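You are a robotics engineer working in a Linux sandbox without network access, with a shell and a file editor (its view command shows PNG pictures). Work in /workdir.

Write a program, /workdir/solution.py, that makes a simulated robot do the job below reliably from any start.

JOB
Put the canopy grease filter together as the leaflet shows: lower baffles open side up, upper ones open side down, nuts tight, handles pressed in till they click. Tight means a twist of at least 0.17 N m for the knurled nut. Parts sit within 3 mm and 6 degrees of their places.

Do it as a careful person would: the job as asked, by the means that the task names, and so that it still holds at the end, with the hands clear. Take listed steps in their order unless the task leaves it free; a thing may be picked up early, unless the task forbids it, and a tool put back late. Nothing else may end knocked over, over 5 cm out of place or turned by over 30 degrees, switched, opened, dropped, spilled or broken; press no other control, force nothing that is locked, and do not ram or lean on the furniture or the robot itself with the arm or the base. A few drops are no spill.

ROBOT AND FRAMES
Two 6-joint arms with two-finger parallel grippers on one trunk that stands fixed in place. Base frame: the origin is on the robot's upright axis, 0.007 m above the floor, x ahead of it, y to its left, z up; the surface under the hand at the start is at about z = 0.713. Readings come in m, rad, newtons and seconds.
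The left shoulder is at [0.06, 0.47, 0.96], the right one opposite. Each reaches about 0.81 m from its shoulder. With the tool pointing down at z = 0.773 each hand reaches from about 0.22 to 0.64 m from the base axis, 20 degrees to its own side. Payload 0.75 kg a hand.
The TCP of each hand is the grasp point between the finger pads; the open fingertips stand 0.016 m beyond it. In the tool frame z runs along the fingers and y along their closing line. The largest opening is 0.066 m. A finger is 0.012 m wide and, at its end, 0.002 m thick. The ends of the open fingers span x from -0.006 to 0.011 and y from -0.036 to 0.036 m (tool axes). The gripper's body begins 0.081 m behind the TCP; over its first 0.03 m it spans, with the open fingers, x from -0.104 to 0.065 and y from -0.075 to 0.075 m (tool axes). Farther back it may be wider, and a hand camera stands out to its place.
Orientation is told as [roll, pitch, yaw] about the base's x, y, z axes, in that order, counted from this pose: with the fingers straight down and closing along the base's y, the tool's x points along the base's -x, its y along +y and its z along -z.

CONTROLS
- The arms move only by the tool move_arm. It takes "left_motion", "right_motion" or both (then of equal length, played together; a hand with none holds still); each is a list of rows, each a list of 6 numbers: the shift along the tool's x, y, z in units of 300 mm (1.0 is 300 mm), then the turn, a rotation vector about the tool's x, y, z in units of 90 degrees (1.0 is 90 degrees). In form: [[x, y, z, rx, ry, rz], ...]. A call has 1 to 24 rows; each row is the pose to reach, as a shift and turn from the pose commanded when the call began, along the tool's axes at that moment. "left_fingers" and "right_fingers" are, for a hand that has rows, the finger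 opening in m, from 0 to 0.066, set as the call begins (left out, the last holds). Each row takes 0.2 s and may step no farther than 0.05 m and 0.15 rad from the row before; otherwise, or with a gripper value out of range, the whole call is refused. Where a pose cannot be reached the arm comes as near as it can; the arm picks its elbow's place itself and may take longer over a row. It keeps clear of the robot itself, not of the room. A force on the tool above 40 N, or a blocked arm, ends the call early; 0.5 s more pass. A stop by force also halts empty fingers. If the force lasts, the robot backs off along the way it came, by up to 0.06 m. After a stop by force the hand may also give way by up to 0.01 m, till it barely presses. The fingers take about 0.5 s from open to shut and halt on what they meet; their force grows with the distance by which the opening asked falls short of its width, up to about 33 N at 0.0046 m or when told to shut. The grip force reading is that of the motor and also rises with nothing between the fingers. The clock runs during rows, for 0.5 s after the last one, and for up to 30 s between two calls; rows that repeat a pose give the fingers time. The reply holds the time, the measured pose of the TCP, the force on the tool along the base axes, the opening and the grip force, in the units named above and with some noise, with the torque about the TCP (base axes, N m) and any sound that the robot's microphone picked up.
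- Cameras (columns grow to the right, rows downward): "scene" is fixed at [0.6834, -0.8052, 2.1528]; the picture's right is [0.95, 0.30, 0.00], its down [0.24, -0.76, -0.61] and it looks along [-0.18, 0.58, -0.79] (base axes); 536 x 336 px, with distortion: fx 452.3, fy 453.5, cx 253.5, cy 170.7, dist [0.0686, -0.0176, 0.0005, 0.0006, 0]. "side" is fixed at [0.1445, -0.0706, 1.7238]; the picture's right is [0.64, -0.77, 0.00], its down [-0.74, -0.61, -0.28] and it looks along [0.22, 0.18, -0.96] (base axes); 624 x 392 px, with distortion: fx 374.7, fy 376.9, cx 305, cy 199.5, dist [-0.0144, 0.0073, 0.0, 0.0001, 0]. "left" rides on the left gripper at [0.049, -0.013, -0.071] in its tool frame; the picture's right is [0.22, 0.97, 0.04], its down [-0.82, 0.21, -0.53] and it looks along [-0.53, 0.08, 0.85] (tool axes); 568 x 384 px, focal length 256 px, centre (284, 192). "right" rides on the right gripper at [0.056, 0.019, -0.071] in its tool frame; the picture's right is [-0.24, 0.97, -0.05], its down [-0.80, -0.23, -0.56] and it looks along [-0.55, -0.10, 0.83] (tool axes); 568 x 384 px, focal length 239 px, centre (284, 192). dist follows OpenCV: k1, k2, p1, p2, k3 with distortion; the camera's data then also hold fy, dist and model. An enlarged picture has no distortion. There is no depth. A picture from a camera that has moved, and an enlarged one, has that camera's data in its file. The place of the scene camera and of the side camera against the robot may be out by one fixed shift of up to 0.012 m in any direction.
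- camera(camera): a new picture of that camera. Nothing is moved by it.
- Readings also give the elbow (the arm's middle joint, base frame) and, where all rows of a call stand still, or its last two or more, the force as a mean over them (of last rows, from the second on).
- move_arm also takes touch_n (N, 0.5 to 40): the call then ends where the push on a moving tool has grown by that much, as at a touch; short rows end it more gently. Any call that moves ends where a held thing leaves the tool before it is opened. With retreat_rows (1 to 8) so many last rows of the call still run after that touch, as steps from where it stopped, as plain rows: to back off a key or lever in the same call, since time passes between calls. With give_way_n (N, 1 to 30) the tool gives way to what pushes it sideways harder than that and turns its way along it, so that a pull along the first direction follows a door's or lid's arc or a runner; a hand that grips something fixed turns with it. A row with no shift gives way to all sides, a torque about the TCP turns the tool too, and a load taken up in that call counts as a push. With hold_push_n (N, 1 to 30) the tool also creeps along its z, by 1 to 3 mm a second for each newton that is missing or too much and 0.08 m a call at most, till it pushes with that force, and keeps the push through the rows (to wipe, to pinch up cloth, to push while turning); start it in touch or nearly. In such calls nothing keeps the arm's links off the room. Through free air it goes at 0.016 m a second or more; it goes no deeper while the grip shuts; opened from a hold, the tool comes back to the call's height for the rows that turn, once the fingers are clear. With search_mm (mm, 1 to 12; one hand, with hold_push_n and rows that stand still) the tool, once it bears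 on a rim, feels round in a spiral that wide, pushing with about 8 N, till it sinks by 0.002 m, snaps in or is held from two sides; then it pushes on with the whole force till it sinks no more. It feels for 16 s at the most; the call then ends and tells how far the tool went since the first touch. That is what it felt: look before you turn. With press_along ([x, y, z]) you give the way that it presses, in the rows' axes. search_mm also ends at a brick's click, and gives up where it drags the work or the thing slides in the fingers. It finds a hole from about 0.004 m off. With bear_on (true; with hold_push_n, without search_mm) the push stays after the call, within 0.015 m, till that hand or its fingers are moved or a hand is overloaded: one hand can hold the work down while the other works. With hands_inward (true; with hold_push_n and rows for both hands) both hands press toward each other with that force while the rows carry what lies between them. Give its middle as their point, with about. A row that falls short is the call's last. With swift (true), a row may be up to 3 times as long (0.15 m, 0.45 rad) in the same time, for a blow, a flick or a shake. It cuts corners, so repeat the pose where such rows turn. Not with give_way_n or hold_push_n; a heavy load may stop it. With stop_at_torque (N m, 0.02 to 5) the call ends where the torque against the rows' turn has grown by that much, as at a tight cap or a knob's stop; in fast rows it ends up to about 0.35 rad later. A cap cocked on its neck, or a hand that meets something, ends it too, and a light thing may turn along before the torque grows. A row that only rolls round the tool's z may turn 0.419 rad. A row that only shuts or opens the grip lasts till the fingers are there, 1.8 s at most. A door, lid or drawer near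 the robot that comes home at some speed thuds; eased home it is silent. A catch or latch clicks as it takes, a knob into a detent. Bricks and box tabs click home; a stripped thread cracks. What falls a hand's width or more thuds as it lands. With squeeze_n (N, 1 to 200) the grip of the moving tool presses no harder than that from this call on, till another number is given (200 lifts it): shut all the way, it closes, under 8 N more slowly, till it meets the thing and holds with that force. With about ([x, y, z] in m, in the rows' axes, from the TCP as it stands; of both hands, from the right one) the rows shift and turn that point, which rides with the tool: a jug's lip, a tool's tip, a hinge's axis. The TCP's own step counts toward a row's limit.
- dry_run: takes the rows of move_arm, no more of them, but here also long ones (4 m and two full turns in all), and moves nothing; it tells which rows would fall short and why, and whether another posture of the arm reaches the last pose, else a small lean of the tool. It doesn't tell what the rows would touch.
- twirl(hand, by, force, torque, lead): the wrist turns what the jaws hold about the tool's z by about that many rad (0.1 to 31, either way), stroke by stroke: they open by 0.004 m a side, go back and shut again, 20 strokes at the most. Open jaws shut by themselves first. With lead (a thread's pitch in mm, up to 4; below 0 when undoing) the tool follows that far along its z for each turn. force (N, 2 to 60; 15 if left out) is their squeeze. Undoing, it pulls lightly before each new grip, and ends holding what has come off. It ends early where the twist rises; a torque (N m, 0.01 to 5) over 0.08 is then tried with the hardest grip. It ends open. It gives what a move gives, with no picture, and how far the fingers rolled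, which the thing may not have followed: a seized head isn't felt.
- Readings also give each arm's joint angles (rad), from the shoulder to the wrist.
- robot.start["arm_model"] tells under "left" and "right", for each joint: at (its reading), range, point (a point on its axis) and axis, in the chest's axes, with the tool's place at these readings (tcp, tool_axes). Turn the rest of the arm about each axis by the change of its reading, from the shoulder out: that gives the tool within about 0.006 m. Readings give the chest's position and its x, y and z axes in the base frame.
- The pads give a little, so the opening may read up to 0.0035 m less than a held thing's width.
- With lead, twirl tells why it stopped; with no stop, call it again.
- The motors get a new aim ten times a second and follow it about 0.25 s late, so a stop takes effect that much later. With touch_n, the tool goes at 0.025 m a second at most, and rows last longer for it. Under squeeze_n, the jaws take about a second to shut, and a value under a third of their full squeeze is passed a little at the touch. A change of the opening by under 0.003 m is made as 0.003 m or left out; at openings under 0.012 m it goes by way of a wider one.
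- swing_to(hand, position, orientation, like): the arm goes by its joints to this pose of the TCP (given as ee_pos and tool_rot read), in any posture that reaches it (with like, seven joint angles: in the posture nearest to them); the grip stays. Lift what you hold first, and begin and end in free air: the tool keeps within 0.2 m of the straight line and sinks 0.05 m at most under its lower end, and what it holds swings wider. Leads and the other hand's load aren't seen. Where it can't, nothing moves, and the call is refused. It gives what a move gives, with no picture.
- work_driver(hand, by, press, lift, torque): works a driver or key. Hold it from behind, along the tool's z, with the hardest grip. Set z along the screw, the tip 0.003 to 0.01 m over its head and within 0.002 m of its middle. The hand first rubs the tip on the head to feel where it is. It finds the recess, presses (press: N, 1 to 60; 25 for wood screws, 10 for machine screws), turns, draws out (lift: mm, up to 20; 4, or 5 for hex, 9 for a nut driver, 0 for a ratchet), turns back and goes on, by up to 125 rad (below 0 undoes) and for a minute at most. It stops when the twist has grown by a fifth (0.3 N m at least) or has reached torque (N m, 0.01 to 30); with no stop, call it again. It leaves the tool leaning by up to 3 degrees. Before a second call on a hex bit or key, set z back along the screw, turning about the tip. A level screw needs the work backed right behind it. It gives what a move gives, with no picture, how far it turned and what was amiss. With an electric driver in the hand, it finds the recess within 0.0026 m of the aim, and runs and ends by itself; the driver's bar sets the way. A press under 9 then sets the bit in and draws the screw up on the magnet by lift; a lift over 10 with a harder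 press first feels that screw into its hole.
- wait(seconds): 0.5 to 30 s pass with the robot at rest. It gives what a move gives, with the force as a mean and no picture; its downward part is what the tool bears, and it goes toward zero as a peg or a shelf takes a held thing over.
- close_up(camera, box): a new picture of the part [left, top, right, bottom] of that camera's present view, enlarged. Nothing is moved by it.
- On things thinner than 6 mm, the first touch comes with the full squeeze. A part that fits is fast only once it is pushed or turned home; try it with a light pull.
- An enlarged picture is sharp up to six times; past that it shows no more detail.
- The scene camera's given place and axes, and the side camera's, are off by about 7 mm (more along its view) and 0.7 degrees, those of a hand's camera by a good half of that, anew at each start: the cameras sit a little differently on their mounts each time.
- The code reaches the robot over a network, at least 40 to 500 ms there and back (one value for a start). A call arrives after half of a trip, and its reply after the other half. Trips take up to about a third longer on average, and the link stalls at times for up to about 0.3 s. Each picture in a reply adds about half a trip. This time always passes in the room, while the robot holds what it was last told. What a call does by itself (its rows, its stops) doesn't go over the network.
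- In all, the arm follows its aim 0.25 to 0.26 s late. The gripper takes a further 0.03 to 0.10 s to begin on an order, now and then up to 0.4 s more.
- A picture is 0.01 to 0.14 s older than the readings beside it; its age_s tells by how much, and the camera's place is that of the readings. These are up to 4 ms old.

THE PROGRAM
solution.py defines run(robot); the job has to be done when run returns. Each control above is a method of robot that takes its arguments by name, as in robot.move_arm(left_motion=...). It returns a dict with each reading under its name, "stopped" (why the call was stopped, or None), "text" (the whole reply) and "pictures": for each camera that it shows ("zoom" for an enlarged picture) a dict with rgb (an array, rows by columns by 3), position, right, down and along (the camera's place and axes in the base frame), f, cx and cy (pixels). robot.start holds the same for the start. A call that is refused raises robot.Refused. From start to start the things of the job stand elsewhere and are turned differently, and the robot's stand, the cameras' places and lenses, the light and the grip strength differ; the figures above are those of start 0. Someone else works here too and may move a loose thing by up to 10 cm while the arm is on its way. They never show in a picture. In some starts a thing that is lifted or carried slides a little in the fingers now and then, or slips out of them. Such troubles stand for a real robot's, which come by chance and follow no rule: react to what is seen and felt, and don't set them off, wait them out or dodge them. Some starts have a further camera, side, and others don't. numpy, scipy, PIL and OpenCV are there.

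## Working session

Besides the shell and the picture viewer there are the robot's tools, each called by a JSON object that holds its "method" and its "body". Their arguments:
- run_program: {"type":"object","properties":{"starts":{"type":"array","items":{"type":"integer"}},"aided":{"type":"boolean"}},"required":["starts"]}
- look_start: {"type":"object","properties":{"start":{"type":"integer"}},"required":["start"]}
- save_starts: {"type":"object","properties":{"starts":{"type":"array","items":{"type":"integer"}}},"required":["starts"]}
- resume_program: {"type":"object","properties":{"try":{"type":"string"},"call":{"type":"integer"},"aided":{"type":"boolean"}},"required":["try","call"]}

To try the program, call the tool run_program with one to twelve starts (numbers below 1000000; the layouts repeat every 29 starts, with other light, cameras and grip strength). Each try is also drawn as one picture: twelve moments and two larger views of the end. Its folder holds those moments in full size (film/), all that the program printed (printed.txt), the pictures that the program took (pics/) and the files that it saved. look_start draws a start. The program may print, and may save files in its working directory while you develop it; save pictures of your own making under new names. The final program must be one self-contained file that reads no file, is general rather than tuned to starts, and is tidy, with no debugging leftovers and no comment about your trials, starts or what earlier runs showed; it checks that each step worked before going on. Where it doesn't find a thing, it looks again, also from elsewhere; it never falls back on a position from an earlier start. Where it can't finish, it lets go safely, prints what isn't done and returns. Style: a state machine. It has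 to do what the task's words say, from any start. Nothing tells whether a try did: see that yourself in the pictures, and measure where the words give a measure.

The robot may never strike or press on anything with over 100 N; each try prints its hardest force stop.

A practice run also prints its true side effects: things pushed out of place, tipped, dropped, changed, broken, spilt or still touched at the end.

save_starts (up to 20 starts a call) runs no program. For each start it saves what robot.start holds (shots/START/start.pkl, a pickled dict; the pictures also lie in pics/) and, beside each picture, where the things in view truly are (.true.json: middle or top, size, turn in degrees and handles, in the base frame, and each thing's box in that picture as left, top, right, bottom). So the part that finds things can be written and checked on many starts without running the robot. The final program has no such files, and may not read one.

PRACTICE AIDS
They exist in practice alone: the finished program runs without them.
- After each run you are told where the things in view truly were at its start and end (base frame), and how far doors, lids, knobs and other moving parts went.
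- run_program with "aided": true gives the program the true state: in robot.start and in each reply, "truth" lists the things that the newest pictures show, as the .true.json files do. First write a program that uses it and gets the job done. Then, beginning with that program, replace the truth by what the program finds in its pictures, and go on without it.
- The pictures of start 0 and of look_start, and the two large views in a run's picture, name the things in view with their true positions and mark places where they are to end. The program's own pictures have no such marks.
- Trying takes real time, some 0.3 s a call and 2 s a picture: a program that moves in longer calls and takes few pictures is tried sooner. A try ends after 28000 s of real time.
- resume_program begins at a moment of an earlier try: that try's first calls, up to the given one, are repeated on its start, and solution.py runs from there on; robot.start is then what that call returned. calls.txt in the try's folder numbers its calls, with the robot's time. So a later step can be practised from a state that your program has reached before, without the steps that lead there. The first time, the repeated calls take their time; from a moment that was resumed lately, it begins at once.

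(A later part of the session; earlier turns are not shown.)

```bash
cd /workdir && cat src/85_fit.py
```

```text
# ---------------------------------------------------------------------------
# Fitting one part into the frame.
# ---------------------------------------------------------------------------

FULL_ROLL = 2.8
THREAD_PITCH = 1 * MM
TIGHT = 0.17
SPIRAL = np.array([min(0.3 + k / 16, 1, (22 - k) / 4) * rot_z(0.85 * k)[:, 0] for k in range(23)])


class Fitter(Handler):
    def check_frame(self, view, guide=None, doubt=spread([2.5, 2.5, 0.7], [0.2, 0.2, 0.9])):
        """Finds where the assembly stands as seen from this view, and most exactly the guide in it."""
        table = self.table
        unknown = Unknown(table.assembly, doubt)
        share, count = locate([view], table.assembly, unknown, table.parts, 500)
        fine = Unknown(table.assembly, spread(0.5, [0.1, 0.1, 0.2]))
        fit([view], [guide or table.frame], [fine], table.bodies, (2, 1, 0.7))
        print('frame', round(share, 2), count, unknown.total / SC, fine.total / SC, np.array(agreement([view], [guide or table.frame], table.bodies)))  #dev
        if share < 0.36 or count < 60:
            raise Trouble("the frame is not where it was")

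    def look_round(self, points, views, count, arms=None):
        """Adds views of these points from other sides, and makes all agree on where the assembly stands."""
        frame, relative = self.table.frame, []
        for k in range(count):
            if k == len(views):
                views.append(self.look_at(points, arms=arms, heights=(0.1, 0.16), earlier=views))
            self.table.set_frame(frame.pose)
            self.check_frame(views[k])
            relative.append(inv(frame.pose) @ views[k].pose)
        self.table.set_frame(frame.pose)
        for view, place in zip(views, relative):
            view.pose = frame.pose @ place
        return views

    def lies_in_seat(self, part, seat, step, views):
        """Finds how a part lies that should be in this seat; tells whether it is."""
        part.pose = self.table.frame.pose @ seat
        twist = [0.5, 0.5, 0.1] if part.kind == "nut" else [2, 0.7, 0.2]
        unknown = Unknown(part, spread([0.8, 0.5, 2], twist, part.pose[:3, :3]))
        share, _ = locate([tinted(view, part.kind) for view in views], [part], unknown, self.table.bodies, 500)
        print('inspect', part.kind, round(share, 2), _, self.misfit(part, seat).ravel() / MM, round(part.pose[2, 1] / DEG, 1))  #dev
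        return share > 0.36 and self.has_entered(part, seat, step)

    def has_entered(self, part, seat, step):
        misfit = self.misfit(part, seat)
        return norm(misfit[:, :2]).max() < 3 * MM and misfit[:, 2].max() < step.allowance and part.pose[2, 2] * seat[2, 2] > 0.98

    def misfit(self, part, seat):
        """For each end of a part, how far it is from its seat, along the frame's axes."""
        ends = np.outer(SIDES, [part.shape.high[0] * (part.kind != "nut"), 0, 0])
        return apply(inv(self.table.frame.pose) @ part.pose, ends) - apply(seat, ends)

    def look_past(self, arm, place, targets):
        """Goes to the pose nearest to this one from which the load hides none of one of these groups of points."""
        shifts = grid((-0.13, -0.13), (0.13, 0.13), 0, 0.015)
        lens = copy.copy(arm.lens)
        lens.pose, lens.free = place @ arm.mount, arm.unmasked(arm.lens, arm.opening)
        back = arm.grasp @ inv(place)
        points = targets - shifts[:, None, None]
        seen = lens.shows(lens.project(points), 25)
        seen &= ~arm.load.shape.hides(apply(back, points.reshape(-1, 3)), apply(back, lens.pose[:3, 3])).reshape(seen.shape)
        cost = (20 * (1 - seen.mean(2)) + 30 * norm(points - lens.pose[:3, 3]).mean(2)).min(1) + 20 * norm(shifts)
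        cost += self.effort(arm, pose(shifts) @ place, arm.load, 8 * MM)
        cost[self.table.room(apply(inv(back), arm.load.shape.corners) + shifts[:, None]).min(1) < 10 * MM] = np.inf
        self.travel(arm, shifted(place, shifts[cost.argmin()] * np.isfinite(cost.min())))
        DEV['tag'] = 'past'  #dev
        return arm.look()

    def line_up(self, arm, guide=None, **options):
        """Finds the load and the assembly in one picture."""
        DEV['tag'] = 'over'  #dev
        view = arm.look()
        self.check_load(arm, view)
        self.check_frame(view, guide, **options)

    def height_over(self, arm, seat):
        """Looks how far over the seat the higher end of the load is."""
        print('lower', DEV['settle'], self.misfit(arm.load, seat).ravel() / MM, arm.push)  #dev
        DEV['tag'] = 'in'  #dev
        self.check_load(arm, arm.look())
        print('   in', self.misfit(arm.load, seat).ravel() / MM)  #dev
        return self.misfit(arm.load, seat)[:, 2].max()

    def lay_baffle(self, arm, seat, step):
        """Dips one end of the baffle between its guides, slides it to the wall and lowers the other."""
        part, frame = arm.load, self.table.frame
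        half, low = part.shape.high[0], step.entry / 4
        slope = (step.entry + 7 * MM - low) / (2 * half)
        stages = [(5, step.entry + 5 * MM, slope), (5, low, slope), (-2, low, slope), (-3.5, low, 0), (0, step.release, 0)]
        ways = []
        for end in SIDES:
            hinge = pose([end * half, 0, apply(seat, part.shape.corners)[:, 2].min()])
            ways.append([hinge @ pose([-end * back * MM, 0, height], rot_y(end * tilt)) @ inv(hinge) @ seat
                         for back, height, tilt in stages])
        first, *rest = min(ways, key=lambda way: self.effort(arm, frame.pose @ way[2:3] @ arm.grasp, part, 0)[0])
        self.travel(arm, frame.pose @ raised(first, 8 * MM) @ arm.grasp)
        for _ in range(4):
            self.line_up(arm)
            arm.move(frame.pose @ first @ arm.grasp, pace=0.006, rest=1)
            arm.settle(frame.pose @ first @ arm.grasp, (1.5, 1.5), apply(inv(arm.pose), part.core[[0, -1]]))
            arm.move(*frame.pose @ rest @ arm.grasp, pace=0.003, rest=1)
            if self.height_over(arm, seat) < step.release + 5 * MM:
                return
            arm.move(raised(arm.pose, step.entry), frame.pose @ raised(first, 8 * MM) @ arm.grasp, pace=0.008, rest=1)
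        raise Trouble("the baffle does not go in")

    def find_holes(self, arm, seat, step):
        """Bears down lightly and, if need be, stirs; tells whether both ends have gone in."""
        touch = self.table.frame.pose @ raised(seat, step.entry - MM) @ arm.grasp
        arm.touch_down(touch, 5 * MM)
        for radius in (0, 1.5 * MM, 2.5 * MM):
            if radius:
                arm.move(*arm.dipped(pose(radius * SPIRAL) @ touch, 5 * MM), rest=1)
            depth = step.entry - self.height_over(arm, seat)
            misfit = self.misfit(arm.load, seat)
            short_pins = arm.load.kind == "handle" and radius > 0 and norm(misfit[:, :2]).max() < 1.2 * MM
            if depth > (0.5 if short_pins else 2.5) * MM:
                return True
            if np.ptp(misfit[:, 2]) > 10 * MM:
                break
        return False

    def sink(self, arm, seat, step):
        """Takes the load down its guides in stages, as far as it goes freely."""
        for height in np.arange(step.release, step.entry - 8 * MM, 7 * MM)[::-1]:
            arm.move(self.table.frame.pose @ raised(seat, height) @ arm.grasp, pace=0.004, rest=1)
            print('sink', self.misfit(arm.load, seat).ravel() / MM, arm.push)  #dev
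            if self.misfit(arm.load, seat)[:, 2].mean() > height + 5 * MM or arm.push > BEARING:
                return arm.move(arm.pose)
            arm.catch_up(0.4)

    def thread_on(self, arm, seat, step):
        """Lowers a comb or strip over its two studs, or a handle's pins into their holes."""
        table, part = self.table, arm.load
        guide, span, level = table.frame, STUD_Y, step.entry
        if part.kind == "handle":
            strips = [body for body in table.fitted if body.kind == "strip"]
            guide, span, level = min(strips, key=lambda body: norm((table.fitted[body] - seat)[:3, 3])), PIN_X, 0
        marks = np.array([[(end * span + x, y, level / MM) for x in (-12, 12) for y in (-12, 0, 12)] for end in SIDES]) * MM
        for _ in range(4):
            table.set_frame(table.frame.pose)
            above = table.frame.pose @ raised(seat, step.entry + 16 * MM) @ arm.grasp
            self.check_frame(self.look_past(arm, above, apply(table.frame.pose @ seat, marks)), guide)
            arm.move(*self.route(arm, table.frame.pose @ raised(seat, step.entry + 12 * MM) @ arm.grasp), rest=1)
            self.line_up(arm, guide, doubt=spread([0.6, 0.6, 0.4], [0.1, 0.1, 0.25]))
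            if self.find_holes(arm, seat, step):
                return self.sink(arm, seat, step)
            arm.rise(step.entry + 10 * MM - self.misfit(part, seat)[:, 2].min())
            if arm.leeway(table.frame.pose @ raised(seat, step.release) @ arm.grasp) < 0:
                break
        raise Trouble(f"the {part.kind} does not go in")

    def start_nut(self, arm, seat, step):
        """Sets the nut on its stud, turns it, and tries with a light pull whether the thread has taken."""
        frame, nut = self.table.frame, arm.load

        def over(height):
            tool = pose(apply(frame.pose, seat[:3, 3]), DOWN)
            tool = tool @ pose(rotation=rot_z(-FULL_ROLL - arm.inverse(tool)[5]))
            return shifted(tool, height * UP - tool[:3, :3] @ inv(arm.grasp)[:3, 3])

        self.travel(arm, over(step.entry + 24 * MM))
        for _ in range(4):
            DEV['tag'] = 'over'  #dev
            self.check_frame(arm.look())
            view = arm.look(apply(frame.pose, seat[:3, 3]) + 20 * MM * UP, 2.0)
            self.check_load(arm, view)
            self.check_frame(view, doubt=spread(0.4, 0.1))
            if not np.isfinite(self.seat_efforts(arm, nut, arm.grasp[None], seat[None]).min()):
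                raise Rethink("the nut sits askew in the fingers")
            arm.touch_down(over(step.entry), 4.5 * MM)
            print('on', DEV['settle'], self.misfit(nut, seat)[0] / MM, arm.push)  #dev
            arm.roll(2 * FULL_ROLL)
            print('rolled', self.misfit(nut, seat)[0] / MM)  #dev
            at_rest = arm.pose
            arm.move(arm.dipped(at_rest, -8 * MM), pace=0.004, rest=1)
            print('pulled', self.misfit(nut, seat)[0] / MM, arm.push)  #dev
            DEV['tag'] = 'in'  #dev
            view = arm.look(nut.middle, 1.5)
            self.check_load(arm, view)
            self.check_frame(view)
            print('seen', self.misfit(nut, seat)[0] / MM)  #dev
            *aside, height = self.misfit(nut, seat)[0]
            if norm(aside) < 5 * MM and height < step.allowance:
                return arm.move(at_rest)
            arm.roll(-FULL_ROLL - 0.1 - arm.joints[5])
            arm.move(raised(arm.pose, 10 * MM), over(step.entry + 24 * MM), pace=0.005, rest=1)
        raise Trouble("the nut does not take the thread")

    def regrip_nut(self, arm, nut, seat, aside=0.0):
        """Opens the hand, turns it back and takes the nut again, so far aside of the tool's axis."""
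        frame = self.table.frame
        arm.move(raised(arm.pose, MM), rest=1, fingers=34 * MM)
        arm.roll(-FULL_ROLL - arm.joints[5])
        DEV['tag'] = 'nut'  #dev
        view = arm.look(nut.middle, 1.5)
        self.check_frame(view, doubt=spread([1.5, 1.5, 0.4], [0.1, 0.1, 0.7]))
        nut.pose = pose([*apply(frame.pose, seat[:3, 3])[:2], nut.pose[2, 3]])
        unknown = Unknown(nut, spread([1, 1, 0.8], 0.1))
        share, _ = locate([view], [nut], unknown, tries=500)
        print('nut', round(share, 2), unknown.total[:3] / MM, self.misfit(nut, seat)[0] / MM)  #dev
        if share < 0.4:
            raise Trouble("the nut is not on its stud")
        place = pose(nut.pose[:3, 3] + (TIP[2] + 3 * MM) * UP, levelled(arm.pose[:3, :3])) @ pose([-aside, 0, 0])
        arm.settle(place, (1, 1.2), tries=3)
        arm.move(rest=1, fingers=0)
        if abs(arm.opening - 22 * MM) > 2.5 * MM:
            raise Trouble("the nut is not between the fingers")

    def pull_tight(self, arm, friction):
        """Turns on in small steps; tells whether the twist has risen well past what is asked."""
        twists = []
        while arm.joints[5] < FULL_ROLL + 0.1 and len(twists) < 20:
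            arm.roll(0.035)
            twists.append(arm.twist - friction)
            if np.greater(twists, 1.55 * TIGHT).sum() > 1 or np.greater(twists, 1.2 * TIGHT).sum() > 5:
                print('tight', np.array(twists), friction, arm.opening)  #dev
                return True
        print('loose', np.array(twists), friction)  #dev
        return False

    def tighten(self, arm, nut, seat):
        """Runs the nut down stroke by stroke, slowly toward the end, and pulls it tight in the middle of the pads."""
        arm.load, frictions = None, []
        for _ in range(16):
            self.regrip_nut(arm, nut, seat)
            turns_left = self.misfit(nut, seat)[0, 2] / THREAD_PITCH
            arm.roll(0.2)
            frictions.append(arm.twist)
            friction = np.clip(np.median(frictions), 0.05, 0.15)
            if arm.twist > friction + 0.1 or arm.roll(2 * FULL_ROLL - 0.2, 0.4 if turns_left > 2.5 else 0.12, stop_at_torque=0.1):
                self.regrip_nut(arm, nut, seat, 0.8 * TIP[0])
                if self.pull_tight(arm, friction):
                    loosen_test(self, arm, nut, seat, friction)  #dev
                    if min(turns_left, self.misfit(nut, seat)[0, 2] / THREAD_PITCH) > 3.5:
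                        raise Trouble("the nut binds before it is down")
                    return
            else:
                nut.pose = raised(nut.pose, -0.8 * THREAD_PITCH)
        raise Trouble("the nut does not come tight")

    def press(self, arm):
        """Presses down harder and harder till something snaps in; tells whether it did."""
        start = place = arm.pose
        while not arm.load.clicked:
            if arm.push > 33 or start[2, 3] - place[2, 3] > 40 * MM:
                arm.move(start, pace=0.006)
                return False
            place = shifted(place, (start - arm.pose)[:3, 3] * [0.7, 0.7, 0] - 2.5 * MM * UP)
            arm.move(place, pace=0.002, rest=1)
            st(arm, arm.load.clicked)  #dev
        arm.move(raised(start, -MM), pace=0.006)
        return True

    def click_in(self, arm, seat, step):
        for _ in range(3):
            if self.press(arm):
                return
            self.lift(arm)
            self.thread_on(arm, seat, step)
        raise Trouble("the handle does not click")
```

```bash
cd /workdir && cat src/60_arm.py src/30_parts.py
```

```text
# ---------------------------------------------------------------------------
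# The arms. Poses are those of the true tool: the joint readings corrected by
# offsets that are found from pictures at the start.
# ---------------------------------------------------------------------------

UPPER_ARM, ELBOW_SET, FOREARM, HAND = np.hypot(0.3, 0.06), np.arctan2(0.06, 0.3), 0.3, 0.1997
FLANGE = np.array([[0, 0, 1.0], [0, 1, 0], [-1, 0, 0]])
DOWN = np.diag([-1.0, 1.0, -1.0])
TIP = np.array([3.5, 0, 16]) * MM
JOINT_LOW = np.array([-2.0, -1.2, 0.36, -2.0, 0.15, -2.98])
JOINT_HIGH = np.array([2.0, 1.23, 2.9, 2.0, 2.15, 2.98])
WIDE_OPEN = 66 * MM
BEARING = 9


class Trouble(Exception):
    """A step did not work; the state machine decides how to go on."""


class Rethink(Trouble):
    """A closer look has shown that the plan doesn't fit; nothing has been touched."""


def hand_points():
    """Points on the surface of the shut hand, and for each the way it goes as the fingers open."""
    points = []
    for z in (16, 13, 9, 4, -2, -9, -17, -26, -37, -50, -65):
        x0, x1, inner, outer = (np.interp(-z, -np.array(FINGER)[:, 0], column) for column in np.array(FINGER).T[1:])
        section = [(x, outer) for x in np.linspace(x0, x1, 3 if z > 5 else 5)] + [(x0, inner), (x1, inner)] * (z < 10)
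        points += [(x, side * y, z, side) for x, y in section for side in SIDES]
    points += [(x, y, -81, 0) for x in (-45, -20, 5, 30) for y in (-75, -50, 50, 75)]
    points += [(x, y, z, 0) for y in (-25, 0, 25) for x, z in ((-60, -81), (-82, -83), (-104, -85), (-125, -135))]
    points += [(x, y, z, 0) for y in (-35, 0, 35) for x, z in ((40, -72), (68, -60), (75, -90))]
    points += [(x, side * y, z, 0) for side in SIDES for x in (-45, 32) for y, z in ((75, -111), (50, -215))]
    points = np.array(points)
    return points[:, :3] * MM, np.outer(points[:, 3], [0, 0.5, 0])


HULL, HULL_OPENING = hand_points()


class Arm:
    def __init__(self, robot, name):
        self.robot, self.name = robot, name
        self.shoulder = np.array([0.06, 0.47 if name == "left" else -0.47, 0.96])
        self.offsets = np.zeros(6)
        self.load = self.grasp = None
        self.read(robot.start)
        self.rebase()
        self.lens = View(robot.start["pictures"][name])
        self.lens.pose = self.told_mount = self.mount = inv(self.pose) @ self.lens.pose
        self.masks = {}

    def forward(self, joints):
        waist, shoulder, elbow, a, b, c = np.transpose(joints)
        rotation = rot_z(waist) @ rot_y(shoulder + elbow - np.pi / 2)
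        wrist = (self.shoulder + UPPER_ARM * (rot_z(waist) @ rot_y(shoulder + ELBOW_SET))[..., 2]
                 + FOREARM * rotation[..., 0])
        rotation = rotation @ rot_x(a) @ rot_y(b) @ rot_x(c) @ FLANGE
        return pose(wrist + HAND * rotation[..., 2], rotation)

    def inverse(self, places):
        """Joint angles for one pose or many; beyond reach the arm is stretched toward it."""
        wrist = places[..., :3, 3] - HAND * places[..., :3, 2] - self.shoulder
        waist = np.arctan2(wrist[..., 1], wrist[..., 0])
        span = np.clip(norm(wrist), 0.05, UPPER_ARM + FOREARM - 1e-9)
        shoulder = (np.arctan2(norm(wrist[..., :2]), wrist[..., 2]) - ELBOW_SET
                    - np.arccos((UPPER_ARM ** 2 + span ** 2 - FOREARM ** 2) / (2 * UPPER_ARM * span)))
        elbow = ELBOW_SET + np.arccos((span ** 2 - UPPER_ARM ** 2 - FOREARM ** 2) / (2 * UPPER_ARM * FOREARM))
        m = (rot_z(waist) @ rot_y(shoulder + elbow - np.pi / 2)).swapaxes(-1, -2) @ places[..., :3, :3] @ FLANGE.T
        return np.stack([waist, shoulder, elbow, np.arctan2(m[..., 1, 0], -m[..., 2, 0]),
                         np.arccos(np.clip(m[..., 0, 0], -1, 1)), np.arctan2(m[..., 0, 1], m[..., 0, 2])], -1)

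    def leeway(self, places):
        """How far (rad) the joint nearest to its limit stays from it; below zero out of reach."""
        joints = self.inverse(places)
        return np.minimum(joints - JOINT_LOW, JOINT_HIGH - joints).min(-1)

    def jacobian(self, joints):
        here = self.forward(joints)
        return np.array([step_between(here, self.forward(joints + 1e-4 * axis)) for axis in np.eye(6)]).T / 1e-4

    def read(self, reply):
        rotation = Rotation.from_euler("xyz", reply[self.name + "_tool_rot"]).as_matrix() @ DOWN
        self.note(pose(reply[self.name + "_ee_pos"], rotation))
        self.opening = reply[self.name + "_grip_width"]
        self.push, self.twist = reply[self.name + "_ft_force"][2], reply[self.name + "_wrist_torque"][2]
        if self.load and any(word in str(reply.get("heard")) for word in ("snap", "click")):
            self.load.clicked = True
        self.reply = reply  #dev

    def note(self, told):
        self.readings = self.inverse(told)
        if self.load:
            self.load.move_to(self.pose @ inv(self.grasp))

    @property
    def joints(self):
        return self.readings + self.offsets

    @property
    def pose(self):
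        return self.forward(self.joints)

    @property
    def tip(self):
        return apply(self.pose, TIP)

    def line(self, start, end, pace):
        """Joint angles row by row: the tool goes straight, turns as its joints allow, and keeps a load level."""
        first, last = self.forward(start), self.forward(end)
        points = apply(inv(self.grasp), self.load.shape.corners) if self.load else [TIP]
        count = int(norm(apply(last, points) - apply(first, points)).max() / pace) + 1
        for _ in range(3):
            share = np.linspace(0, 1, count + 1)[:, None]
            even = start + share * (end - start)
            rotations = self.forward(even)[:, :3, :3]
            if self.load:
                up = unit(first[2, :3] + share * (last[2, :3] - first[2, :3]))
                rotations = righting((rotations @ up[..., None])[..., 0]) @ rotations
            path = self.inverse(pose(first[:3, 3] + share * (last[:3, 3] - first[:3, 3]), rotations))
            path = np.clip(even + wrap(path - even), np.minimum(JOINT_LOW, start), np.maximum(JOINT_HIGH, start))
            steepest = norm(turn_vector(rotations[1:] @ rotations[:-1].swapaxes(1, 2))).max() / 0.13
            if steepest < 1:
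                break
            count = int(count * steepest) + 1
        return list(path[1:])

    def path(self, targets, pace=0.04):
        path = [self.sought + self.offsets]
        for target in targets:
            path += self.line(path[-1], np.clip(self.inverse(target), JOINT_LOW, JOINT_HIGH), pace)
        return path

    def slack(self, joints):
        """How far each joint sags, and how far to either side of that friction holds it."""
        reach = norm((self.forward(joints)[:3, 3] - self.shoulder)[:2])
        return np.array([[0, 64 * reach - 16, 0, 0, 0, 0], [2.5, 3 + 33 * reach, 5, 2.5, 2.5, 3]]) / 1000

    def aim(self, joints):
        """The pose to command so that the joints come to rest at these angles."""
        sag, play = self.slack(joints)
        return self.forward(joints - self.offsets - sag + self.trend * play)

    def rebase(self):
        """Takes note that the commanded pose is the measured one, as it is after a stop."""
        sag, play = self.slack(self.joints)
        self.sought, self.trend = self.readings, np.clip(sag / play, -1, 1)

    def send(self, steps, **options):
        """Makes one call; tells why it was stopped, if it was."""
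        rows = (np.array(steps) / np.repeat([0.3, np.pi / 2], 3)).tolist()
        reply = self.robot.move_arm(**{self.name + "_motion": rows}, **options)
        self.read(reply)
        if reply["stopped"]:
            self.rebase()
            if "left the tool" in reply["stopped"] and self.load:
                kind, self.load = self.load.kind, None
                raise Trouble(f"the {kind} has slipped out of the fingers")
        return reply["stopped"]

    def move(self, *targets, pace=0.04, rest=0, fingers=None, **options):
        """Goes through the poses in straight lines, by so many metres a row."""
        path = self.path(targets, pace)
        path += path[-1:] * rest
        aims = [self.aim(path[0])]
        for before, joints in zip(path, path[1:]):
            self.trend = np.clip(self.trend + (joints - before) / 0.0015, -1, 1)
            step = step_between(aims[-1], self.aim(joints))
            count = int(max(norm(step[:3]) / 0.049, norm(step[3:]) / 0.148)) + 1
            aims += [stepped(aims[-1], step * (k + 1) / count) for k in range(count)]
        if fingers is not None:
            options[self.name + "_fingers"] = float(np.clip(fingers, 0, WIDE_OPEN))
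        for k in range(0, len(aims) - 1, 24):
            stopped = self.send([step_between(np.eye(4), inv(aims[k]) @ aim) for aim in aims[k + 1:k + 25]], **options)
            if stopped:
                raise Trouble(f"the {self.name} arm {stopped}")
        self.sought = path[-1] - self.offsets

    def roll(self, angle, pace=0.4, **options):
        """Turns the tool about its own axis, by so many rad a row; tells whether that was stopped."""
        calls = int(abs(angle) / pace / 24) + 1
        step = angle / calls * np.eye(6)[5]
        for _ in range(calls):
            self.sought = self.sought + step
            if self.send(np.linspace(0, step, int(abs(step[5]) / pace) + 2)[1:], **options):
                return True
        return False

    def rise(self, height, way=UP, **options):
        target = shifted(self.pose, height * way)
        self.move(target, pace=0.01, rest=1, **options)
        self.settle(target, (8, 5), tries=3)

    def miss(self, target, points):
        """By how much the worst of some points of the tool is off: sideways, and in height."""
        error = apply(self.pose, points) - apply(target, points)
        return np.array([norm(error[:, :2]).max(), abs(error[:, 2].mean())])

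    def catch_up(self, gain):
        """Lets the next move make up for this share of what the joints are off by."""
        self.sought = self.sought + gain * (self.readings - self.sought)

    def settle(self, target, within, points=(TIP,), tries=6):
        """Corrects till the points are within so many mm of their places, sideways and in height."""
        for attempt in range(tries):
            DEV['settle'] = (attempt, self.miss(target, points) / MM)  #dev
            if (self.miss(target, points) < np.multiply(within, MM) * (1 + 0.1 * attempt)).all() or self.push > BEARING:
                return
            self.catch_up(max(0.85 / (1 + 0.6 * attempt), 0.35))
            self.move(target, rest=1)

    def dipped(self, places, depth):
        """The poses so much lower by a turn of the shoulder alone, which bears down without skidding."""
        joints = self.inverse(places)
        joints[..., 1] += depth / norm((places[..., :3, 3] - self.shoulder)[..., :2])
        return self.forward(joints)

    def touch_down(self, place, depth):
        """Comes down exactly onto this pose, and bears on it as if to go so much deeper."""
        shoulder = np.arange(6) == 1
        for gain, shoulder_gain in ((0.8, 0), (0.5, 0), (0.35, 1)):
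            self.move(self.dipped(place, -5.5 * MM), pace=0.006, rest=1)
            DEV['settle'] = (self.readings - self.sought) * 1000  #dev
            self.catch_up(np.where(shoulder, shoulder_gain, gain))
        self.move(self.dipped(place, depth), pace=0.003, rest=1)

    def unmasked(self, view, opening):
        """The pixels of one of this hand's views that the fingers leave free."""
        key = (round(opening / MM), view.focal, *view.centre, self.mount.round(3).tobytes())
        if key not in self.masks:
            grid = np.stack(np.meshgrid(*[np.arange(1.5, n, 4) for n in view.size]), -1)
            rays = np.c_[((grid - view.centre) / view.focal).reshape(-1, 2), np.ones(grid.size // 2)]
            hidden = finger_shape(opening, FINGER).hides(apply(self.mount, 0.3 * rays), self.mount[:3, 3])
            hidden = cv2.resize(np.float32(hidden.reshape(grid.shape[:2])), tuple(view.size))
            self.masks = dict([*self.masks.items()][-10:])
            self.masks[key] = cv2.erode(np.uint8(hidden < 0.2), np.ones((5, 5), np.uint8))
        return self.masks[key]

    def look(self, point=None, zoom=1.0):
        """A new picture from this hand's camera, enlarged round a point."""
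        middle = self.lens.size / 2 if point is None else self.lens.project(
            apply(self.told_mount @ inv(self.pose @ self.mount), point))
        view = close_up(self.robot, self.name, self.lens.size, middle, zoom)
        self.note(view.pose @ inv(self.told_mount))
        view.pose, view.free = self.pose @ self.mount, self.unmasked(view, self.opening)
        view.arm, view.readings = self, self.readings
        return view

    def find_mount(self):
        """Finds where the camera sits from its picture of the open fingers; tells whether that worked."""
        views = [self.look(), self.look(self.tip, 2.0)]
        fingers = [Body("fingers", np.eye(4), finger_shape(self.opening, FINGER[:2]))]
        for view in views:
            view.pose, view.free = self.told_mount, np.ones_like(view.free)
        share, _ = locate(views, fingers, Unknown(views, spread(6, 0.35)), tries=6000, keep=3)
        if share < 0.66:
            print(self.name, "mount", share)  #dev
            return False
        self.mount = views[0].pose
        self.lens.free = self.unmasked(self.lens, WIDE_OPEN)
        return True


def close_up(robot, camera, size, middle, zoom):
    half = size / zoom / 2
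    middle = np.clip(middle, half, size - half)
    corners = [int(round(x)) for x in (*(middle - half), *(middle + half))]
    return View(robot.close_up(camera=camera, box=corners)["pictures"]["zoom"])


class Calibration:
    """Kalman filter over the frame's pose, both arms' joint offsets and their cameras' mounts."""

    def __init__(self, arms, frame):
        self.arms, self.frame = arms, frame
        joints = np.diag((np.array([0.7, 0.7, 0.7, 2.5, 1.5, 3.0]) * DEG) ** 2)
        self.covariance = block_diag(spread([15, 15, 10], [0.02, 0.02, 2]), *[joints, spread(0.3, 0.3)] * 2)

    def take_in(self, view):
        """Learns from one hand camera's view of the frame, if that shows it well."""
        arm = view.arm
        tool = arm.forward(view.readings + arm.offsets)
        view.pose = tool @ arm.mount
        first = 6 + 12 * self.arms.index(arm)
        slopes = np.zeros((6, 30))
        slopes[:, :6] = -lever(tool[:3, 3] - self.frame.pose[:3, 3])
        slopes[:, first:first + 6] = arm.jacobian(view.readings + arm.offsets)
        slopes[:, first + 6:first + 12] = np.kron(np.eye(2), tool[:3, :3]) @ lever(-TIP)
        unknown = Unknown(view, slopes @ self.covariance @ slopes.T + spread(0.6, 0.2), tool[:3, 3])
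        share, count = locate([view], [self.frame], unknown)
        if share < .65: print(arm.name, "cal", round(share, 2), count, unknown.total / SC)  #dev
        if share < 0.55 or count < 200:
            return False
        gain = self.covariance @ slopes.T @ np.linalg.inv(unknown.prior)
        self.covariance = self.covariance - gain @ (unknown.prior - unknown.covariance) @ gain.T
        steps = (gain @ unknown.total).reshape(5, 6)
        self.frame.pose = stepped(self.frame.pose, steps[0])
        for arm, offsets, mount in zip(self.arms, steps[1::2], steps[2::2]):
            arm.offsets = arm.offsets + offsets
            arm.mount = stepped(pose(TIP), mount) @ pose(-TIP) @ arm.mount
        return True


# ---------------------------------------------------------------------------
# The kit, in mm. Each part has its origin under its middle and its length
# along x; the frame has its baffles along x.
# ---------------------------------------------------------------------------

SIDES = (-1, 1)
PITCH = 48
STUD_X, STUD_Y, STUD_TOP = 85, 125, 50.5
PIN_X = 35
COLLAR = 7.7


def frame_shape():
    main, details, rows = [], [], []
    for a in SIDES:
        main += [box((a * 100, a * 97), (-142, 142), (0, 27.7)), box((-100, 100), (a * 142, a * 139), (0, 27.7)),
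                 box((a * 73, a * 100), (-142, 142), (0, 2)), box((-100, 100), (a * 118, a * 142), (0, 2))]
        main += [cylinder(a * STUD_X, b * STUD_Y, 3, (16, STUD_TOP - 1)) for b in SIDES]
        details += [cylinder(a * STUD_X, b * STUD_Y, 6.1, (2, 16)) for b in SIDES]
        details += [Prism(tooth((k - 2.5) * PITCH, 16.4, 2, 15.2, 2), *sorted((a * 76, a * 94)), axis=0)
                    for k in range(6)]
        rows.append(box((a * 76, a * 94), (-130, 130), (0, 15.2)))
    return Shape(main + details, bulk=main + rows)


def baffle_shape():
    wall = np.array([(13.9, 0.3), (14.75, 0.3), (15, 14), (13.9, 14)])
    return Shape([box((-96.2, 96.2), (-13.9, 13.9), (0.3, 1.1))] + [Prism(wall[::a] * [a, 1], -96.2, 96.2, axis=0) for a in SIDES])


def comb_shape():
    teeth = [Prism(tooth((k - 2) * PITCH, 16.4, 4, 17.6, 2)[::-1, ::-1], -9, 9, axis=1) for k in range(5)]
    sleeves = [cylinder(a * STUD_Y, 0, 7.8, (4, 18), 16) for a in SIDES]
    return Shape([box((-137, 137), (-9, 9), (0, 4)), *teeth, *sleeves],
                 [hole(a * STUD_Y, 0, 4.1, 18) for a in SIDES])


def strip_shape():
    return Shape([box((-137, 137), (-9, 9), (0, 8))],
                 [hole(a * x, 0, radius, 8) for a in SIDES for x, radius in ((STUD_Y, 3.75), (PIN_X, 3.5))])


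def nut_shape():
    head = Prism(circle(0, 0, 11.5, 24), 3.7, 13.5, smooth=True, taper=circle(0, 0, 10.85, 24))
    shoulder = Prism(circle(0, 0, COLLAR, 24), 3, 3.7, smooth=True, taper=circle(0, 0, 11.5, 24))
    return Shape([head, shoulder, cylinder(0, 0, COLLAR, (0, 3), 24)],
                 [hole(0, 0, 3.15, 13.5), hole(0, 0, 3, 0, -1)], 0.8 * MM)


def handle_shape():
    section, end = chamfered((-5.6, 5.6), (16.4, 28), 2.2), chamfered((-3.7, 3.7), (18.3, 26.1), 1.1)
    bar = [Prism(section, -39.4, 39.4, 0), Prism(section, 39.4, 41.3, 0, taper=end), Prism(end, -41.3, -39.4, 0, taper=section)]
    posts = [Prism(chamfered((a * PIN_X - 5.8, a * PIN_X + 5.8), (-5.6, 5.6), 0.9), 0.9, 19) for a in SIDES]
    pins = [cylinder(a * PIN_X, 0, 2.8, (-5.8, 0.9)) for a in SIDES]
    points = [Prism(circle(a * PIN_X, 0, 2, 12), -6.6, -5.8, taper=circle(a * PIN_X, 0, 2.8, 12)) for a in SIDES]
    return Shape(bar + posts + pins + points, spacing=MM, rounded=True, bulk=bar + posts + pins)


def block_shape():
    return Shape([box((-50, 50), (-30, 30), (0, 10))], [hole(a * PIN_X, b * 18, 4, 10) for a in SIDES for b in SIDES])


def finger_shape(opening, sections):
    """Both fingers in the tool's axes; a section gives z, the ends in x, and the faces in y."""
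    def outline(section, side):
        _, x0, x1, *faces = section
        y0, y1 = sorted(side * (y + opening / 2 / MM) for y in faces)
        return [(x0, y0), (x1, y0), (x1, y1), (x0, y1)]

    return Shape([Prism(outline(back, side), back[0], front[0], taper=outline(front, side))
                  for side in SIDES for front, back in zip(sections, sections[1:])], spacing=0.7 * MM, rounded=True)


FINGER = [(16, -1.5, 8.45, -0.08, 1.6), (-30, -17.75, 17.3, 4.4, 22.4), (-43, -22.5, 22, 5.5, 28),
          (-52, -26, 29, 6, 30), (-81, -36, 29, 7, 36)]

SHAPES = {"frame": frame_shape(), "baffle": baffle_shape(), "comb": comb_shape(), "strip": strip_shape(),
          "nut": nut_shape(), "handle": handle_shape(), "block": block_shape()}

UPSIDE_DOWN = pose([0, 0, 14 * MM], rot_x(np.pi))


def seat_at(x, y, z, degrees=0):
    return pose(np.array([x, y, z]) * MM, rot_z(degrees * DEG))


# The leaflet's steps. Over its seat, a part meets its guides at the entry height, is held down to the
# release height, and counts as being in when it is seen below the last height.
Step = collections.namedtuple("Step", "name kind seats entry release allowance")
STEPS = [Step(name, kind, seats, *np.multiply(heights, MM)) for name, kind, seats, heights in (
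    ("lower baffles", "baffle", [seat_at(0, k * PITCH, 3) for k in range(-2, 3)], (25, 1, 7)),
    ("combs", "comb", [seat_at(a * STUD_X, 0, 17, 90) for a in SIDES], (34, 5, 5)),
    ("upper baffles", "baffle", [seat_at(0, (k + 0.5) * PITCH, 21) @ UPSIDE_DOWN for k in range(-2, 2)], (14, 0, 4.5)),
    ("clamp strips", "strip", [seat_at(a * STUD_X, 0, 35, 90) for a in SIDES], (16, 1, 3.5)),
    ("nuts", "nut", [seat_at(a * STUD_X, b * STUD_Y, 44) for a in SIDES for b in SIDES], (7.5, 7, 10.5)),
    ("handles", "handle", [seat_at(a * STUD_X, 0, 43, 90) for a in SIDES], (6.5, 2.5, 5)))]
```

```bash
cd /workdir && cat src/80_handle.py src/90_job.py
```

```text
# ---------------------------------------------------------------------------
# Handling one part: taking it and putting it down.
# ---------------------------------------------------------------------------

class Handler(Planner):
    def hover(self, arm, place):
        """Looks at what the fingers would take at this pose, from just over it."""
        self.travel(arm, raised(place, 45 * MM * place[2, 2] ** 2), fingers=WIDE_OPEN)
        DEV['tag'] = 'pick'  #dev
        return arm.look()

    def grip(self, arm, part, grasp):
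        width = width_in(part, grasp)
        place = part.pose @ grasp
        room = self.table.clearance(place, width, self.with_riders(part))
        gap = np.clip(room / 2, 1.5 * MM, min(6 * MM, (WIDE_OPEN - width) / 2))
        above = raised(place, part.top_near(apply(place, TIP)) - apply(place, TIP)[2] + 8 * MM)
        arm.move(above, pace=0.012, rest=1, fingers=width + 2 * gap)
        arm.settle(above, (min(gap / MM / 2, 1 if part.kind == "nut" else 2), 3))
        a = DEV['settle']  #dev
        arm.move(place, pace=0.006, rest=1)
        arm.settle(place, (1 if part.kind in ("nut", "handle") else 3, 1), tries=3)
        self.misses.append(place)
        if arm.miss(place, [TIP]).max() > 5 * MM:
            print('missed', step_between(place, arm.pose) / SC, arm.push)  #dev
            raise Trouble(f"the fingers don't get round the {part.kind}")
        arm.move(rest=1, fingers=0)
        print('take', arm.name, part.kind, 'room', round(room / MM, 1), a, DEV['settle'], 'w', arm.opening / MM, arm.push, step_between(place, arm.pose) / SC)  #dev
        if not -4.5 * MM < arm.opening - width < 2.5 * MM:
            arm.move(rest=1, fingers=arm.opening + 2 * gap)
            raise Trouble(f"the {part.kind} is not between the fingers")
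        self.misses.pop()
        across = place[:3, 1]
        arm.grasp = inv(shifted(part.pose, across * (across @ (arm.tip - apply(place, TIP))))) @ arm.pose

    def take(self, arm, part, grasp):
        view = self.hover(arm, part.pose @ grasp)
        if not self.table.confirm(part, [view]):
            self.misses.append(part.pose @ grasp)
            raise Trouble(f"the {part.kind} is not where it was")
        if part.kind == "nut" and abs(part.pose[2, 2]) > 0.95 and self.table.shows_collar(view, part) == part.upright:
            part.pose = flipped(part)
            raise Rethink("the nut lies on its other face")
        if not np.isfinite(self.effort(arm, (part.pose @ grasp)[None], part, 1.5 * MM, play=0)[0]):
            raise Rethink(f"the {part.kind} can't be taken that way")
        self.grip(arm, part, grasp)
        part.riders = {rider: inv(part.pose) @ rider.pose for rider in self.with_riders(part)[1:]}
        arm.load = part

    def lift(self, arm):
        arm.rise(25 * MM)
        arm.load.clicked = False
        self.check_load(arm, arm.look())

    def find_load(self, arm, view):
        """Finds how the part sits in the fingers: as before, unless the view clearly shows that it slid."""
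        part, before, results = arm.load, arm.grasp, []
        views = list(dict.fromkeys([view, tinted(view, part.kind)]))
        for handicap, shift, twist, enough in ((0, [1, 0.3, 0.4], [0.5, 0.4, 0.3], 0.85), (0.06, [3, 0.4, 2.5], [3, 4, 1], 0.55),
                                               (0.12, [10, 0.6, 4], [5, 12, 2], 0)):
            part.pose = arm.pose @ inv(before)
            doubt = spread(shift, np.multiply(twist, 0.3 if part.kind in ("nut", "handle") else 1), arm.pose[:3, :3])
            share, _ = locate(views, [part], Unknown(part, doubt, arm.tip), part.riders, 300 * shift[0] + 200)
            results.append((share - handicap, part.pose))
            if share > enough:
                break
        share, place = max(results, key=lambda result: result[0])
        part.move_to(place if share > 0.35 else arm.pose @ inv(before))
        arm.grasp = inv(part.pose) @ arm.pose
        print('load', np.array([r[0] for r in results]), _, step_between(np.eye(4), before @ inv(arm.grasp)) / SC)  #dev
        return share > 0.25

    def check_load(self, arm, view):
        if not self.find_load(arm, view):
            raise Trouble(f"the {arm.load.kind} does not show in the fingers")

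    def let_go(self, arm):
        arm.load = None
        arm.move(rest=2, fingers=max(arm.opening + 10 * MM, 20 * MM))
        arm.rise(35 * MM, -arm.pose[:3, 2])

    def put_down(self, arm, spot):
        part = arm.load
        self.travel(arm, raised(spot @ arm.grasp, 14 * MM))
        DEV['tag'] = 'put'  #dev
        self.find_load(arm, arm.look())
        arm.settle(raised(spot @ arm.grasp, 12 * MM), (3, 2.5))
        arm.move(spot @ arm.grasp, pace=0.005, rest=1)
        arm.settle(spot @ arm.grasp, (5, 2), tries=1)
        part.move_to(pose([*part.pose[:2, 3], spot[2, 3]], spot[:3, :3]))
        self.let_go(arm)

    def drag(self, part, arm, place, shift):
        """Bears lightly on a part with the shut fingertips and slides it."""
        bearing = inv(part.pose) @ place
        self.misses.append(place)
        if not self.table.confirm(part, [self.hover(arm, place)]):
            raise Trouble(f"the {part.kind} is not where it was")
        place = part.pose @ bearing
        arm.move(raised(place, 16 * MM), pace=0.012, rest=1, fingers=0)
        arm.touch_down(place, 5 * MM)
        start = arm.tip
        arm.move(arm.dipped(shifted(place, shift), 5 * MM), pace=0.004, rest=1)
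        print('dragged', shift / MM, (arm.tip - start) / MM, arm.push)  #dev
        part.pose = shifted(part.pose, (arm.tip - start) * [1, 1, 0])
        arm.rise(35 * MM)

    def unload(self, arm):
        """Lowers the load onto whatever is under it and lets go."""
        drops = np.arange(0, 0.3, 2 * MM)
        points = arm.load.skin - drops[:, None, None] * UP
        room = np.minimum(self.table.distance(points, [arm.load, *arm.load.riders]), points[..., 2] - self.table.level)
        arm.load = None
        arm.move(raised(arm.pose, -drops[(room.min(1) < 2 * MM).argmax()]), pace=0.006, rest=1)
        self.let_go(arm)


# ---------------------------------------------------------------------------
# The job, as a state machine. Each state is a method that returns the next.
# ---------------------------------------------------------------------------

MOST_SETBACKS, MOST_MOVES = 12, 40


class Job(Fitter):
    def __init__(self, robot):
        super().__init__(robot)
        self.step = self.arm = self.part = self.seat = None
        self.setbacks = self.moves = 0

    def free_seats(self, step):
        return np.array([seat for seat in step.seats
                         if all(norm(seat[:3, 3] - taken[:3, 3]) > 3 * MM for taken in self.table.fitted.values())])

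    @property
    def goals(self):
        """The poses in the frame at which a part of the present step may be let go."""
        return pose(self.step.release * UP) @ turned_seats(self.step.kind, self.free_seats(self.step))

    def entered_seat(self, part):
        """The free seat in which a part lies, or into which it only has to be turned or pressed."""
        seats = turned_seats(part.kind, self.free_seats(self.step)) if self.step and part.kind == self.step.kind else []
        return next((seat for seat in seats if self.has_entered(part, seat, self.step)), None)

    def facing(self, part):
        """1 if a part lies as the present step wants it, 0 on its side, -1 the other way up."""
        return face_up(part) @ self.step.seats[0][2, :3]

    def wanted(self):
        """The loose parts that the present step can use; of the baffles, those that need the least turning."""
        parts = self.table.of_kind(self.step.kind)
        if self.step.kind != "baffle":
            return parts
        best = max([*map(self.facing, parts), 0 if self.table.missing("baffle") else -1])
        return [part for part in parts if self.facing(part) == best]

    def needs_turning(self, part):
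        return self.facing(part) < (0 if part.kind == "handle" else 1)

    def onward(self, arm, part, grasps):
        """For each grasp, what it costs to go on with the part: to turn it over, or to bring it to a seat."""
        if self.needs_turning(part):
            return np.where(tilts(part, grasps, self.step.seats[0][2, :3]).any(1), 0, np.inf)
        return self.seat_efforts(arm, part, grasps, self.goals).min(0)

    def prepare(self):
        self.find_frame()
        self.calibrate()
        self.survey()
        return self.choose

    def choose(self):
        table = self.table
        table.set_frame(table.frame.pose)
        self.step = next((step for step in STEPS if len(self.free_seats(step))), None)
        self.moves += 1
        if self.moves > MOST_MOVES:
            return self.finish
        if self.step is None:
            return self.verify
        for part in table.parts:
            if self.entered_seat(part) is not None:
                self.part, self.seat = part, self.entered_seat(part)
                return self.regrip if part.kind in ("nut", "handle") else self.inspect
        parts = self.wanted()
        strays = [part for part in table.parts if table.beside_frame(part.core).min() < 0]
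        if strays and not set(strays) & set(parts):
            self.part = min(strays, key=lambda part: part.kind != "block")
            return self.clear
        if self.step.kind == "nut" and not any(self.can_turn(arm, table.frame.pose @ self.goals).any() for arm in self.arms):
            return self.pull_frame
        parts = [part for part in parts if part in strays] or parts
        if not parts:
            raise Trouble(f"there is no part left for the {self.step.name}")
        costs = np.array([np.inf if self.piled_on(part) else self.best_grasp(part, self.onward)[0] for part in parts])
        hardest_first = self.step.kind in ("nut", "handle")
        self.part = parts[np.where(np.isfinite(costs), -costs if hardest_first else costs, 100 + RANDOM.random(len(parts))).argmin()]
        return self.fetch if np.isfinite(costs.min()) else self.make_room

    def make_room(self):
        """Frees a part that no hand can take: drags it, or moves what is in the way."""
        blocked = self.part
        for self.part in self.piled_on(blocked) + [blocked] + self.obstacles(blocked):
            if not self.piled_on(self.part) and np.isfinite(self.best_grasp(self.part)[0]):
                return self.clear
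            cost, *how = self.best_drag(self.part)
            print('== drag', self.part.kind, self.part.middle[:2], cost)  #dev
            if np.isfinite(cost):
                self.drag(self.part, *how)
                return self.review
        self.part = blocked
        raise Trouble(f"no hand can get at the {blocked.kind}")

    def clear(self):
        cost, arm, grasp = self.best_grasp(self.part)
        print('== clear', self.part.kind, cost)  #dev
        if self.piled_on(self.part) or not np.isfinite(cost):
            return self.make_room
        self.take(arm, self.part, grasp)
        self.lift(arm)
        self.put_down(arm, self.best_spot(arm))
        return self.review if self.part.kind == "handle" else self.choose

    def pull_frame(self):
        table = self.table
        arm, baffle, grasp, shift, in_the_way = self.best_pull(self.free_seats(self.step))
        print('== pull', arm.name, shift / MM, [p.kind for p in in_the_way])  #dev
        if in_the_way:
            self.part = min(in_the_way, key=lambda part: part.kind != "block")
            return self.clear
        self.part = table.frame
        self.check_frame(self.hover(arm, baffle.pose @ grasp))
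        self.grip(arm, baffle, grasp)
        start = arm.pose
        arm.move(shifted(start, shift - MM * UP), pace=0.006, rest=1)
        table.set_frame(arm.pose @ inv(start) @ table.frame.pose)
        self.let_go(arm)
        self.check_frame(self.look_at(table.frame.skin, arms=[arm]), doubt=spread([3, 3, 0.7], [0.2, 0.2, 3]))
        return self.choose

    def fetch(self):
        cost, self.arm, grasp = self.best_grasp(self.part, self.onward)
        print('== fetch', self.step.name, round(cost, 2), self.arm.name, self.part.middle[:2], apply(grasp, TIP) / MM, grasp[:3, 2])  #dev
        self.take(self.arm, self.part, grasp)
        self.lift(self.arm)
        return self.turn_over if self.needs_turning(self.part) else self.bring

    def change_grip(self):
        """Puts the part down where it can be taken in a better way."""
        self.put_down(self.arm, self.best_spot(self.arm, self.onward))
        return self.choose

    def turn_over(self):
        tilt = tilts(self.part, self.arm.grasp[None], self.step.seats[0][2, :3])[0]
        print('== turn', face_up(self.part), tilt)  #dev
        if not tilt.any():
            return self.change_grip
        self.put_down(self.arm, self.best_spot(self.arm, up=tilt))
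        return self.review

    def bring(self):
        arm, step, goals = self.arm, self.step, self.goals
        places = self.table.frame.pose @ goals
        cost = self.seat_efforts(arm, arm.load, arm.grasp[None], goals)[:, 0]
        cost += 0.1 * np.abs(arm.inverse(places @ arm.grasp) - arm.joints).max(1)
        cost += 3 * norm(places[:, :3, 3] - arm.tip) if step.kind == "nut" else -0.5 * norm(places[:, :3, 3] - arm.shoulder)
        if not np.isfinite(cost.min()):
            return self.change_grip
        self.seat = raised(goals[cost.argmin()], -step.release)
        {"baffle": self.lay_baffle, "nut": self.start_nut}.get(step.kind, self.thread_on)(arm, self.seat, step)
        if step.kind == "nut" or step.kind == "handle" and abs(apply(arm.grasp, TIP)[0]) < 15 * MM:
            return self.fasten
        self.let_go(arm)
        return self.inspect

    def inspect(self):
        """Looks from three sides how the part lies that was let go in the frame."""
        DEV['tag'] = 'inspect'  #dev
        views = self.look_round(self.part.skin, [], 3, self.arm and [self.arm])
        if not self.lies_in_seat(self.part, self.seat, self.step, views):
            raise Trouble(f"the {self.part.kind} does not lie in its seat")
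        return self.regrip if self.part.kind == "handle" else self.tick_off

    def regrip(self):
        """Takes hold of a nut or handle that stands in its seat but isn't fast yet."""
        part = self.part
        cost, self.arm, grasp = self.best_grasp(part, lambda *held: self.seat_efforts(*held, self.seat[None])[0])
        if not np.isfinite(cost):
            raise Trouble(f"the {part.kind} can't be reached in its seat")
        self.take(self.arm, part, grasp)
        return self.fasten

    def fasten(self):
        if self.part.kind == "nut":
            self.tighten(self.arm, self.part, self.seat)
        else:
            self.click_in(self.arm, self.seat, self.step)
        self.let_go(self.arm)
        return self.tick_off

    def tick_off(self):
        self.table.parts.remove(self.part)
        self.table.fitted[self.part] = self.seat
        self.setbacks = self.moves = 0
        self.misses.clear()
        return self.choose

    def verify(self):
        """Looks whether all nuts and handles are still in their seats; any that isn't is done again."""
        table = self.table
        DEV['tag'] = 'verify'  #dev
        views = self.look_round(table.frame.skin, [], 5)
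        for step in STEPS[-2:]:
            for part, seat in list(table.fitted.items()):
                if part.kind == step.kind and not self.lies_in_seat(part, seat, step, views):
                    del table.fitted[part]
                    table.parts.append(part)
                    self.step, self.part = step, part
                    raise Trouble(f"a {part.kind} is not in its seat")
        return self.finish

    def after(self, trouble):
        """The state to go on with when a step has not worked."""
        print(f"Setback: {trouble}")
        if isinstance(trouble, Rethink):
            return self.change_grip if self.arm and self.arm.load else self.choose
        self.setbacks += 1
        if self.setbacks > MOST_SETBACKS + 3:
            return self.report
        return self.free_hands if self.table.area is not None or self.setbacks > 3 else self.prepare

    def free_hands(self):
        for arm in self.arms:
            if arm.load and self.entered_seat(arm.load) is None:
                arm.rise(15 * MM)
                try:
                    spot = self.best_spot(arm)
                except Trouble:
                    self.unload(arm)
                else:
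                    self.put_down(arm, spot)
            elif arm.tip[2] < self.table.level + 0.1:
                self.let_go(arm)
        return self.review if self.setbacks <= MOST_SETBACKS and self.table.area is not None else self.finish

    def guesses(self):
        """Where a part may be without having fallen: where it was left, in a free seat, or on its way into one."""
        step = self.step or STEPS[0]
        heights = np.arange(0, step.entry, 6 * MM) if step.kind != "baffle" else [0]
        guesses = [Body(step.kind, self.table.frame.pose @ raised(seat, height)) for seat in self.free_seats(step) for height in heights]
        return guesses + [Body(self.part.kind, self.part.pose)] if self.part else guesses

    def review(self):
        """Looks anew at how things lie, round the last part worked on and then ever farther out."""
        table, views, part = self.table, [], self.part or self.table.frame
        if part in table.parts:
            table.parts.remove(part)
        points = grid(WORK_LOW + 0.04, WORK_HIGH - [0.08, 0.04], table.level + 0.02, 0.03)
        points = points[table.room(points) > 0]
        apart = norm((points[:, None] - part.skin)[..., :2]).min(1)
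        DEV['tag'] = 'review'  #dev
        for reach in (0.05, 0.13, 0.25, 1, 1)[min(self.setbacks // 2, 3):]:
            near = points[apart < apart.min() + reach]
            self.sweep(views, near, self.arms, 5 + int(5 * reach), 2.5)
            print('review', reach, len(views))  #dev
            table.update(views, near.min(0)[:2] - 0.06, near.max(0)[:2] + 0.06, self.guesses(), 0.07 * (reach < 1))
            if not any(map(table.missing, KIT)):
                break
        self.check_faces(views)
        return self.choose

    def finish(self):
        for arm in self.arms:
            self.park(arm)
        return self.report

    def report(self):
        undone = [f"{len(self.free_seats(step))} of the {step.name}" for step in STEPS if len(self.free_seats(step))]
        print("Not done: " + ", ".join(undone) if undone else "The filter is put together.")
```

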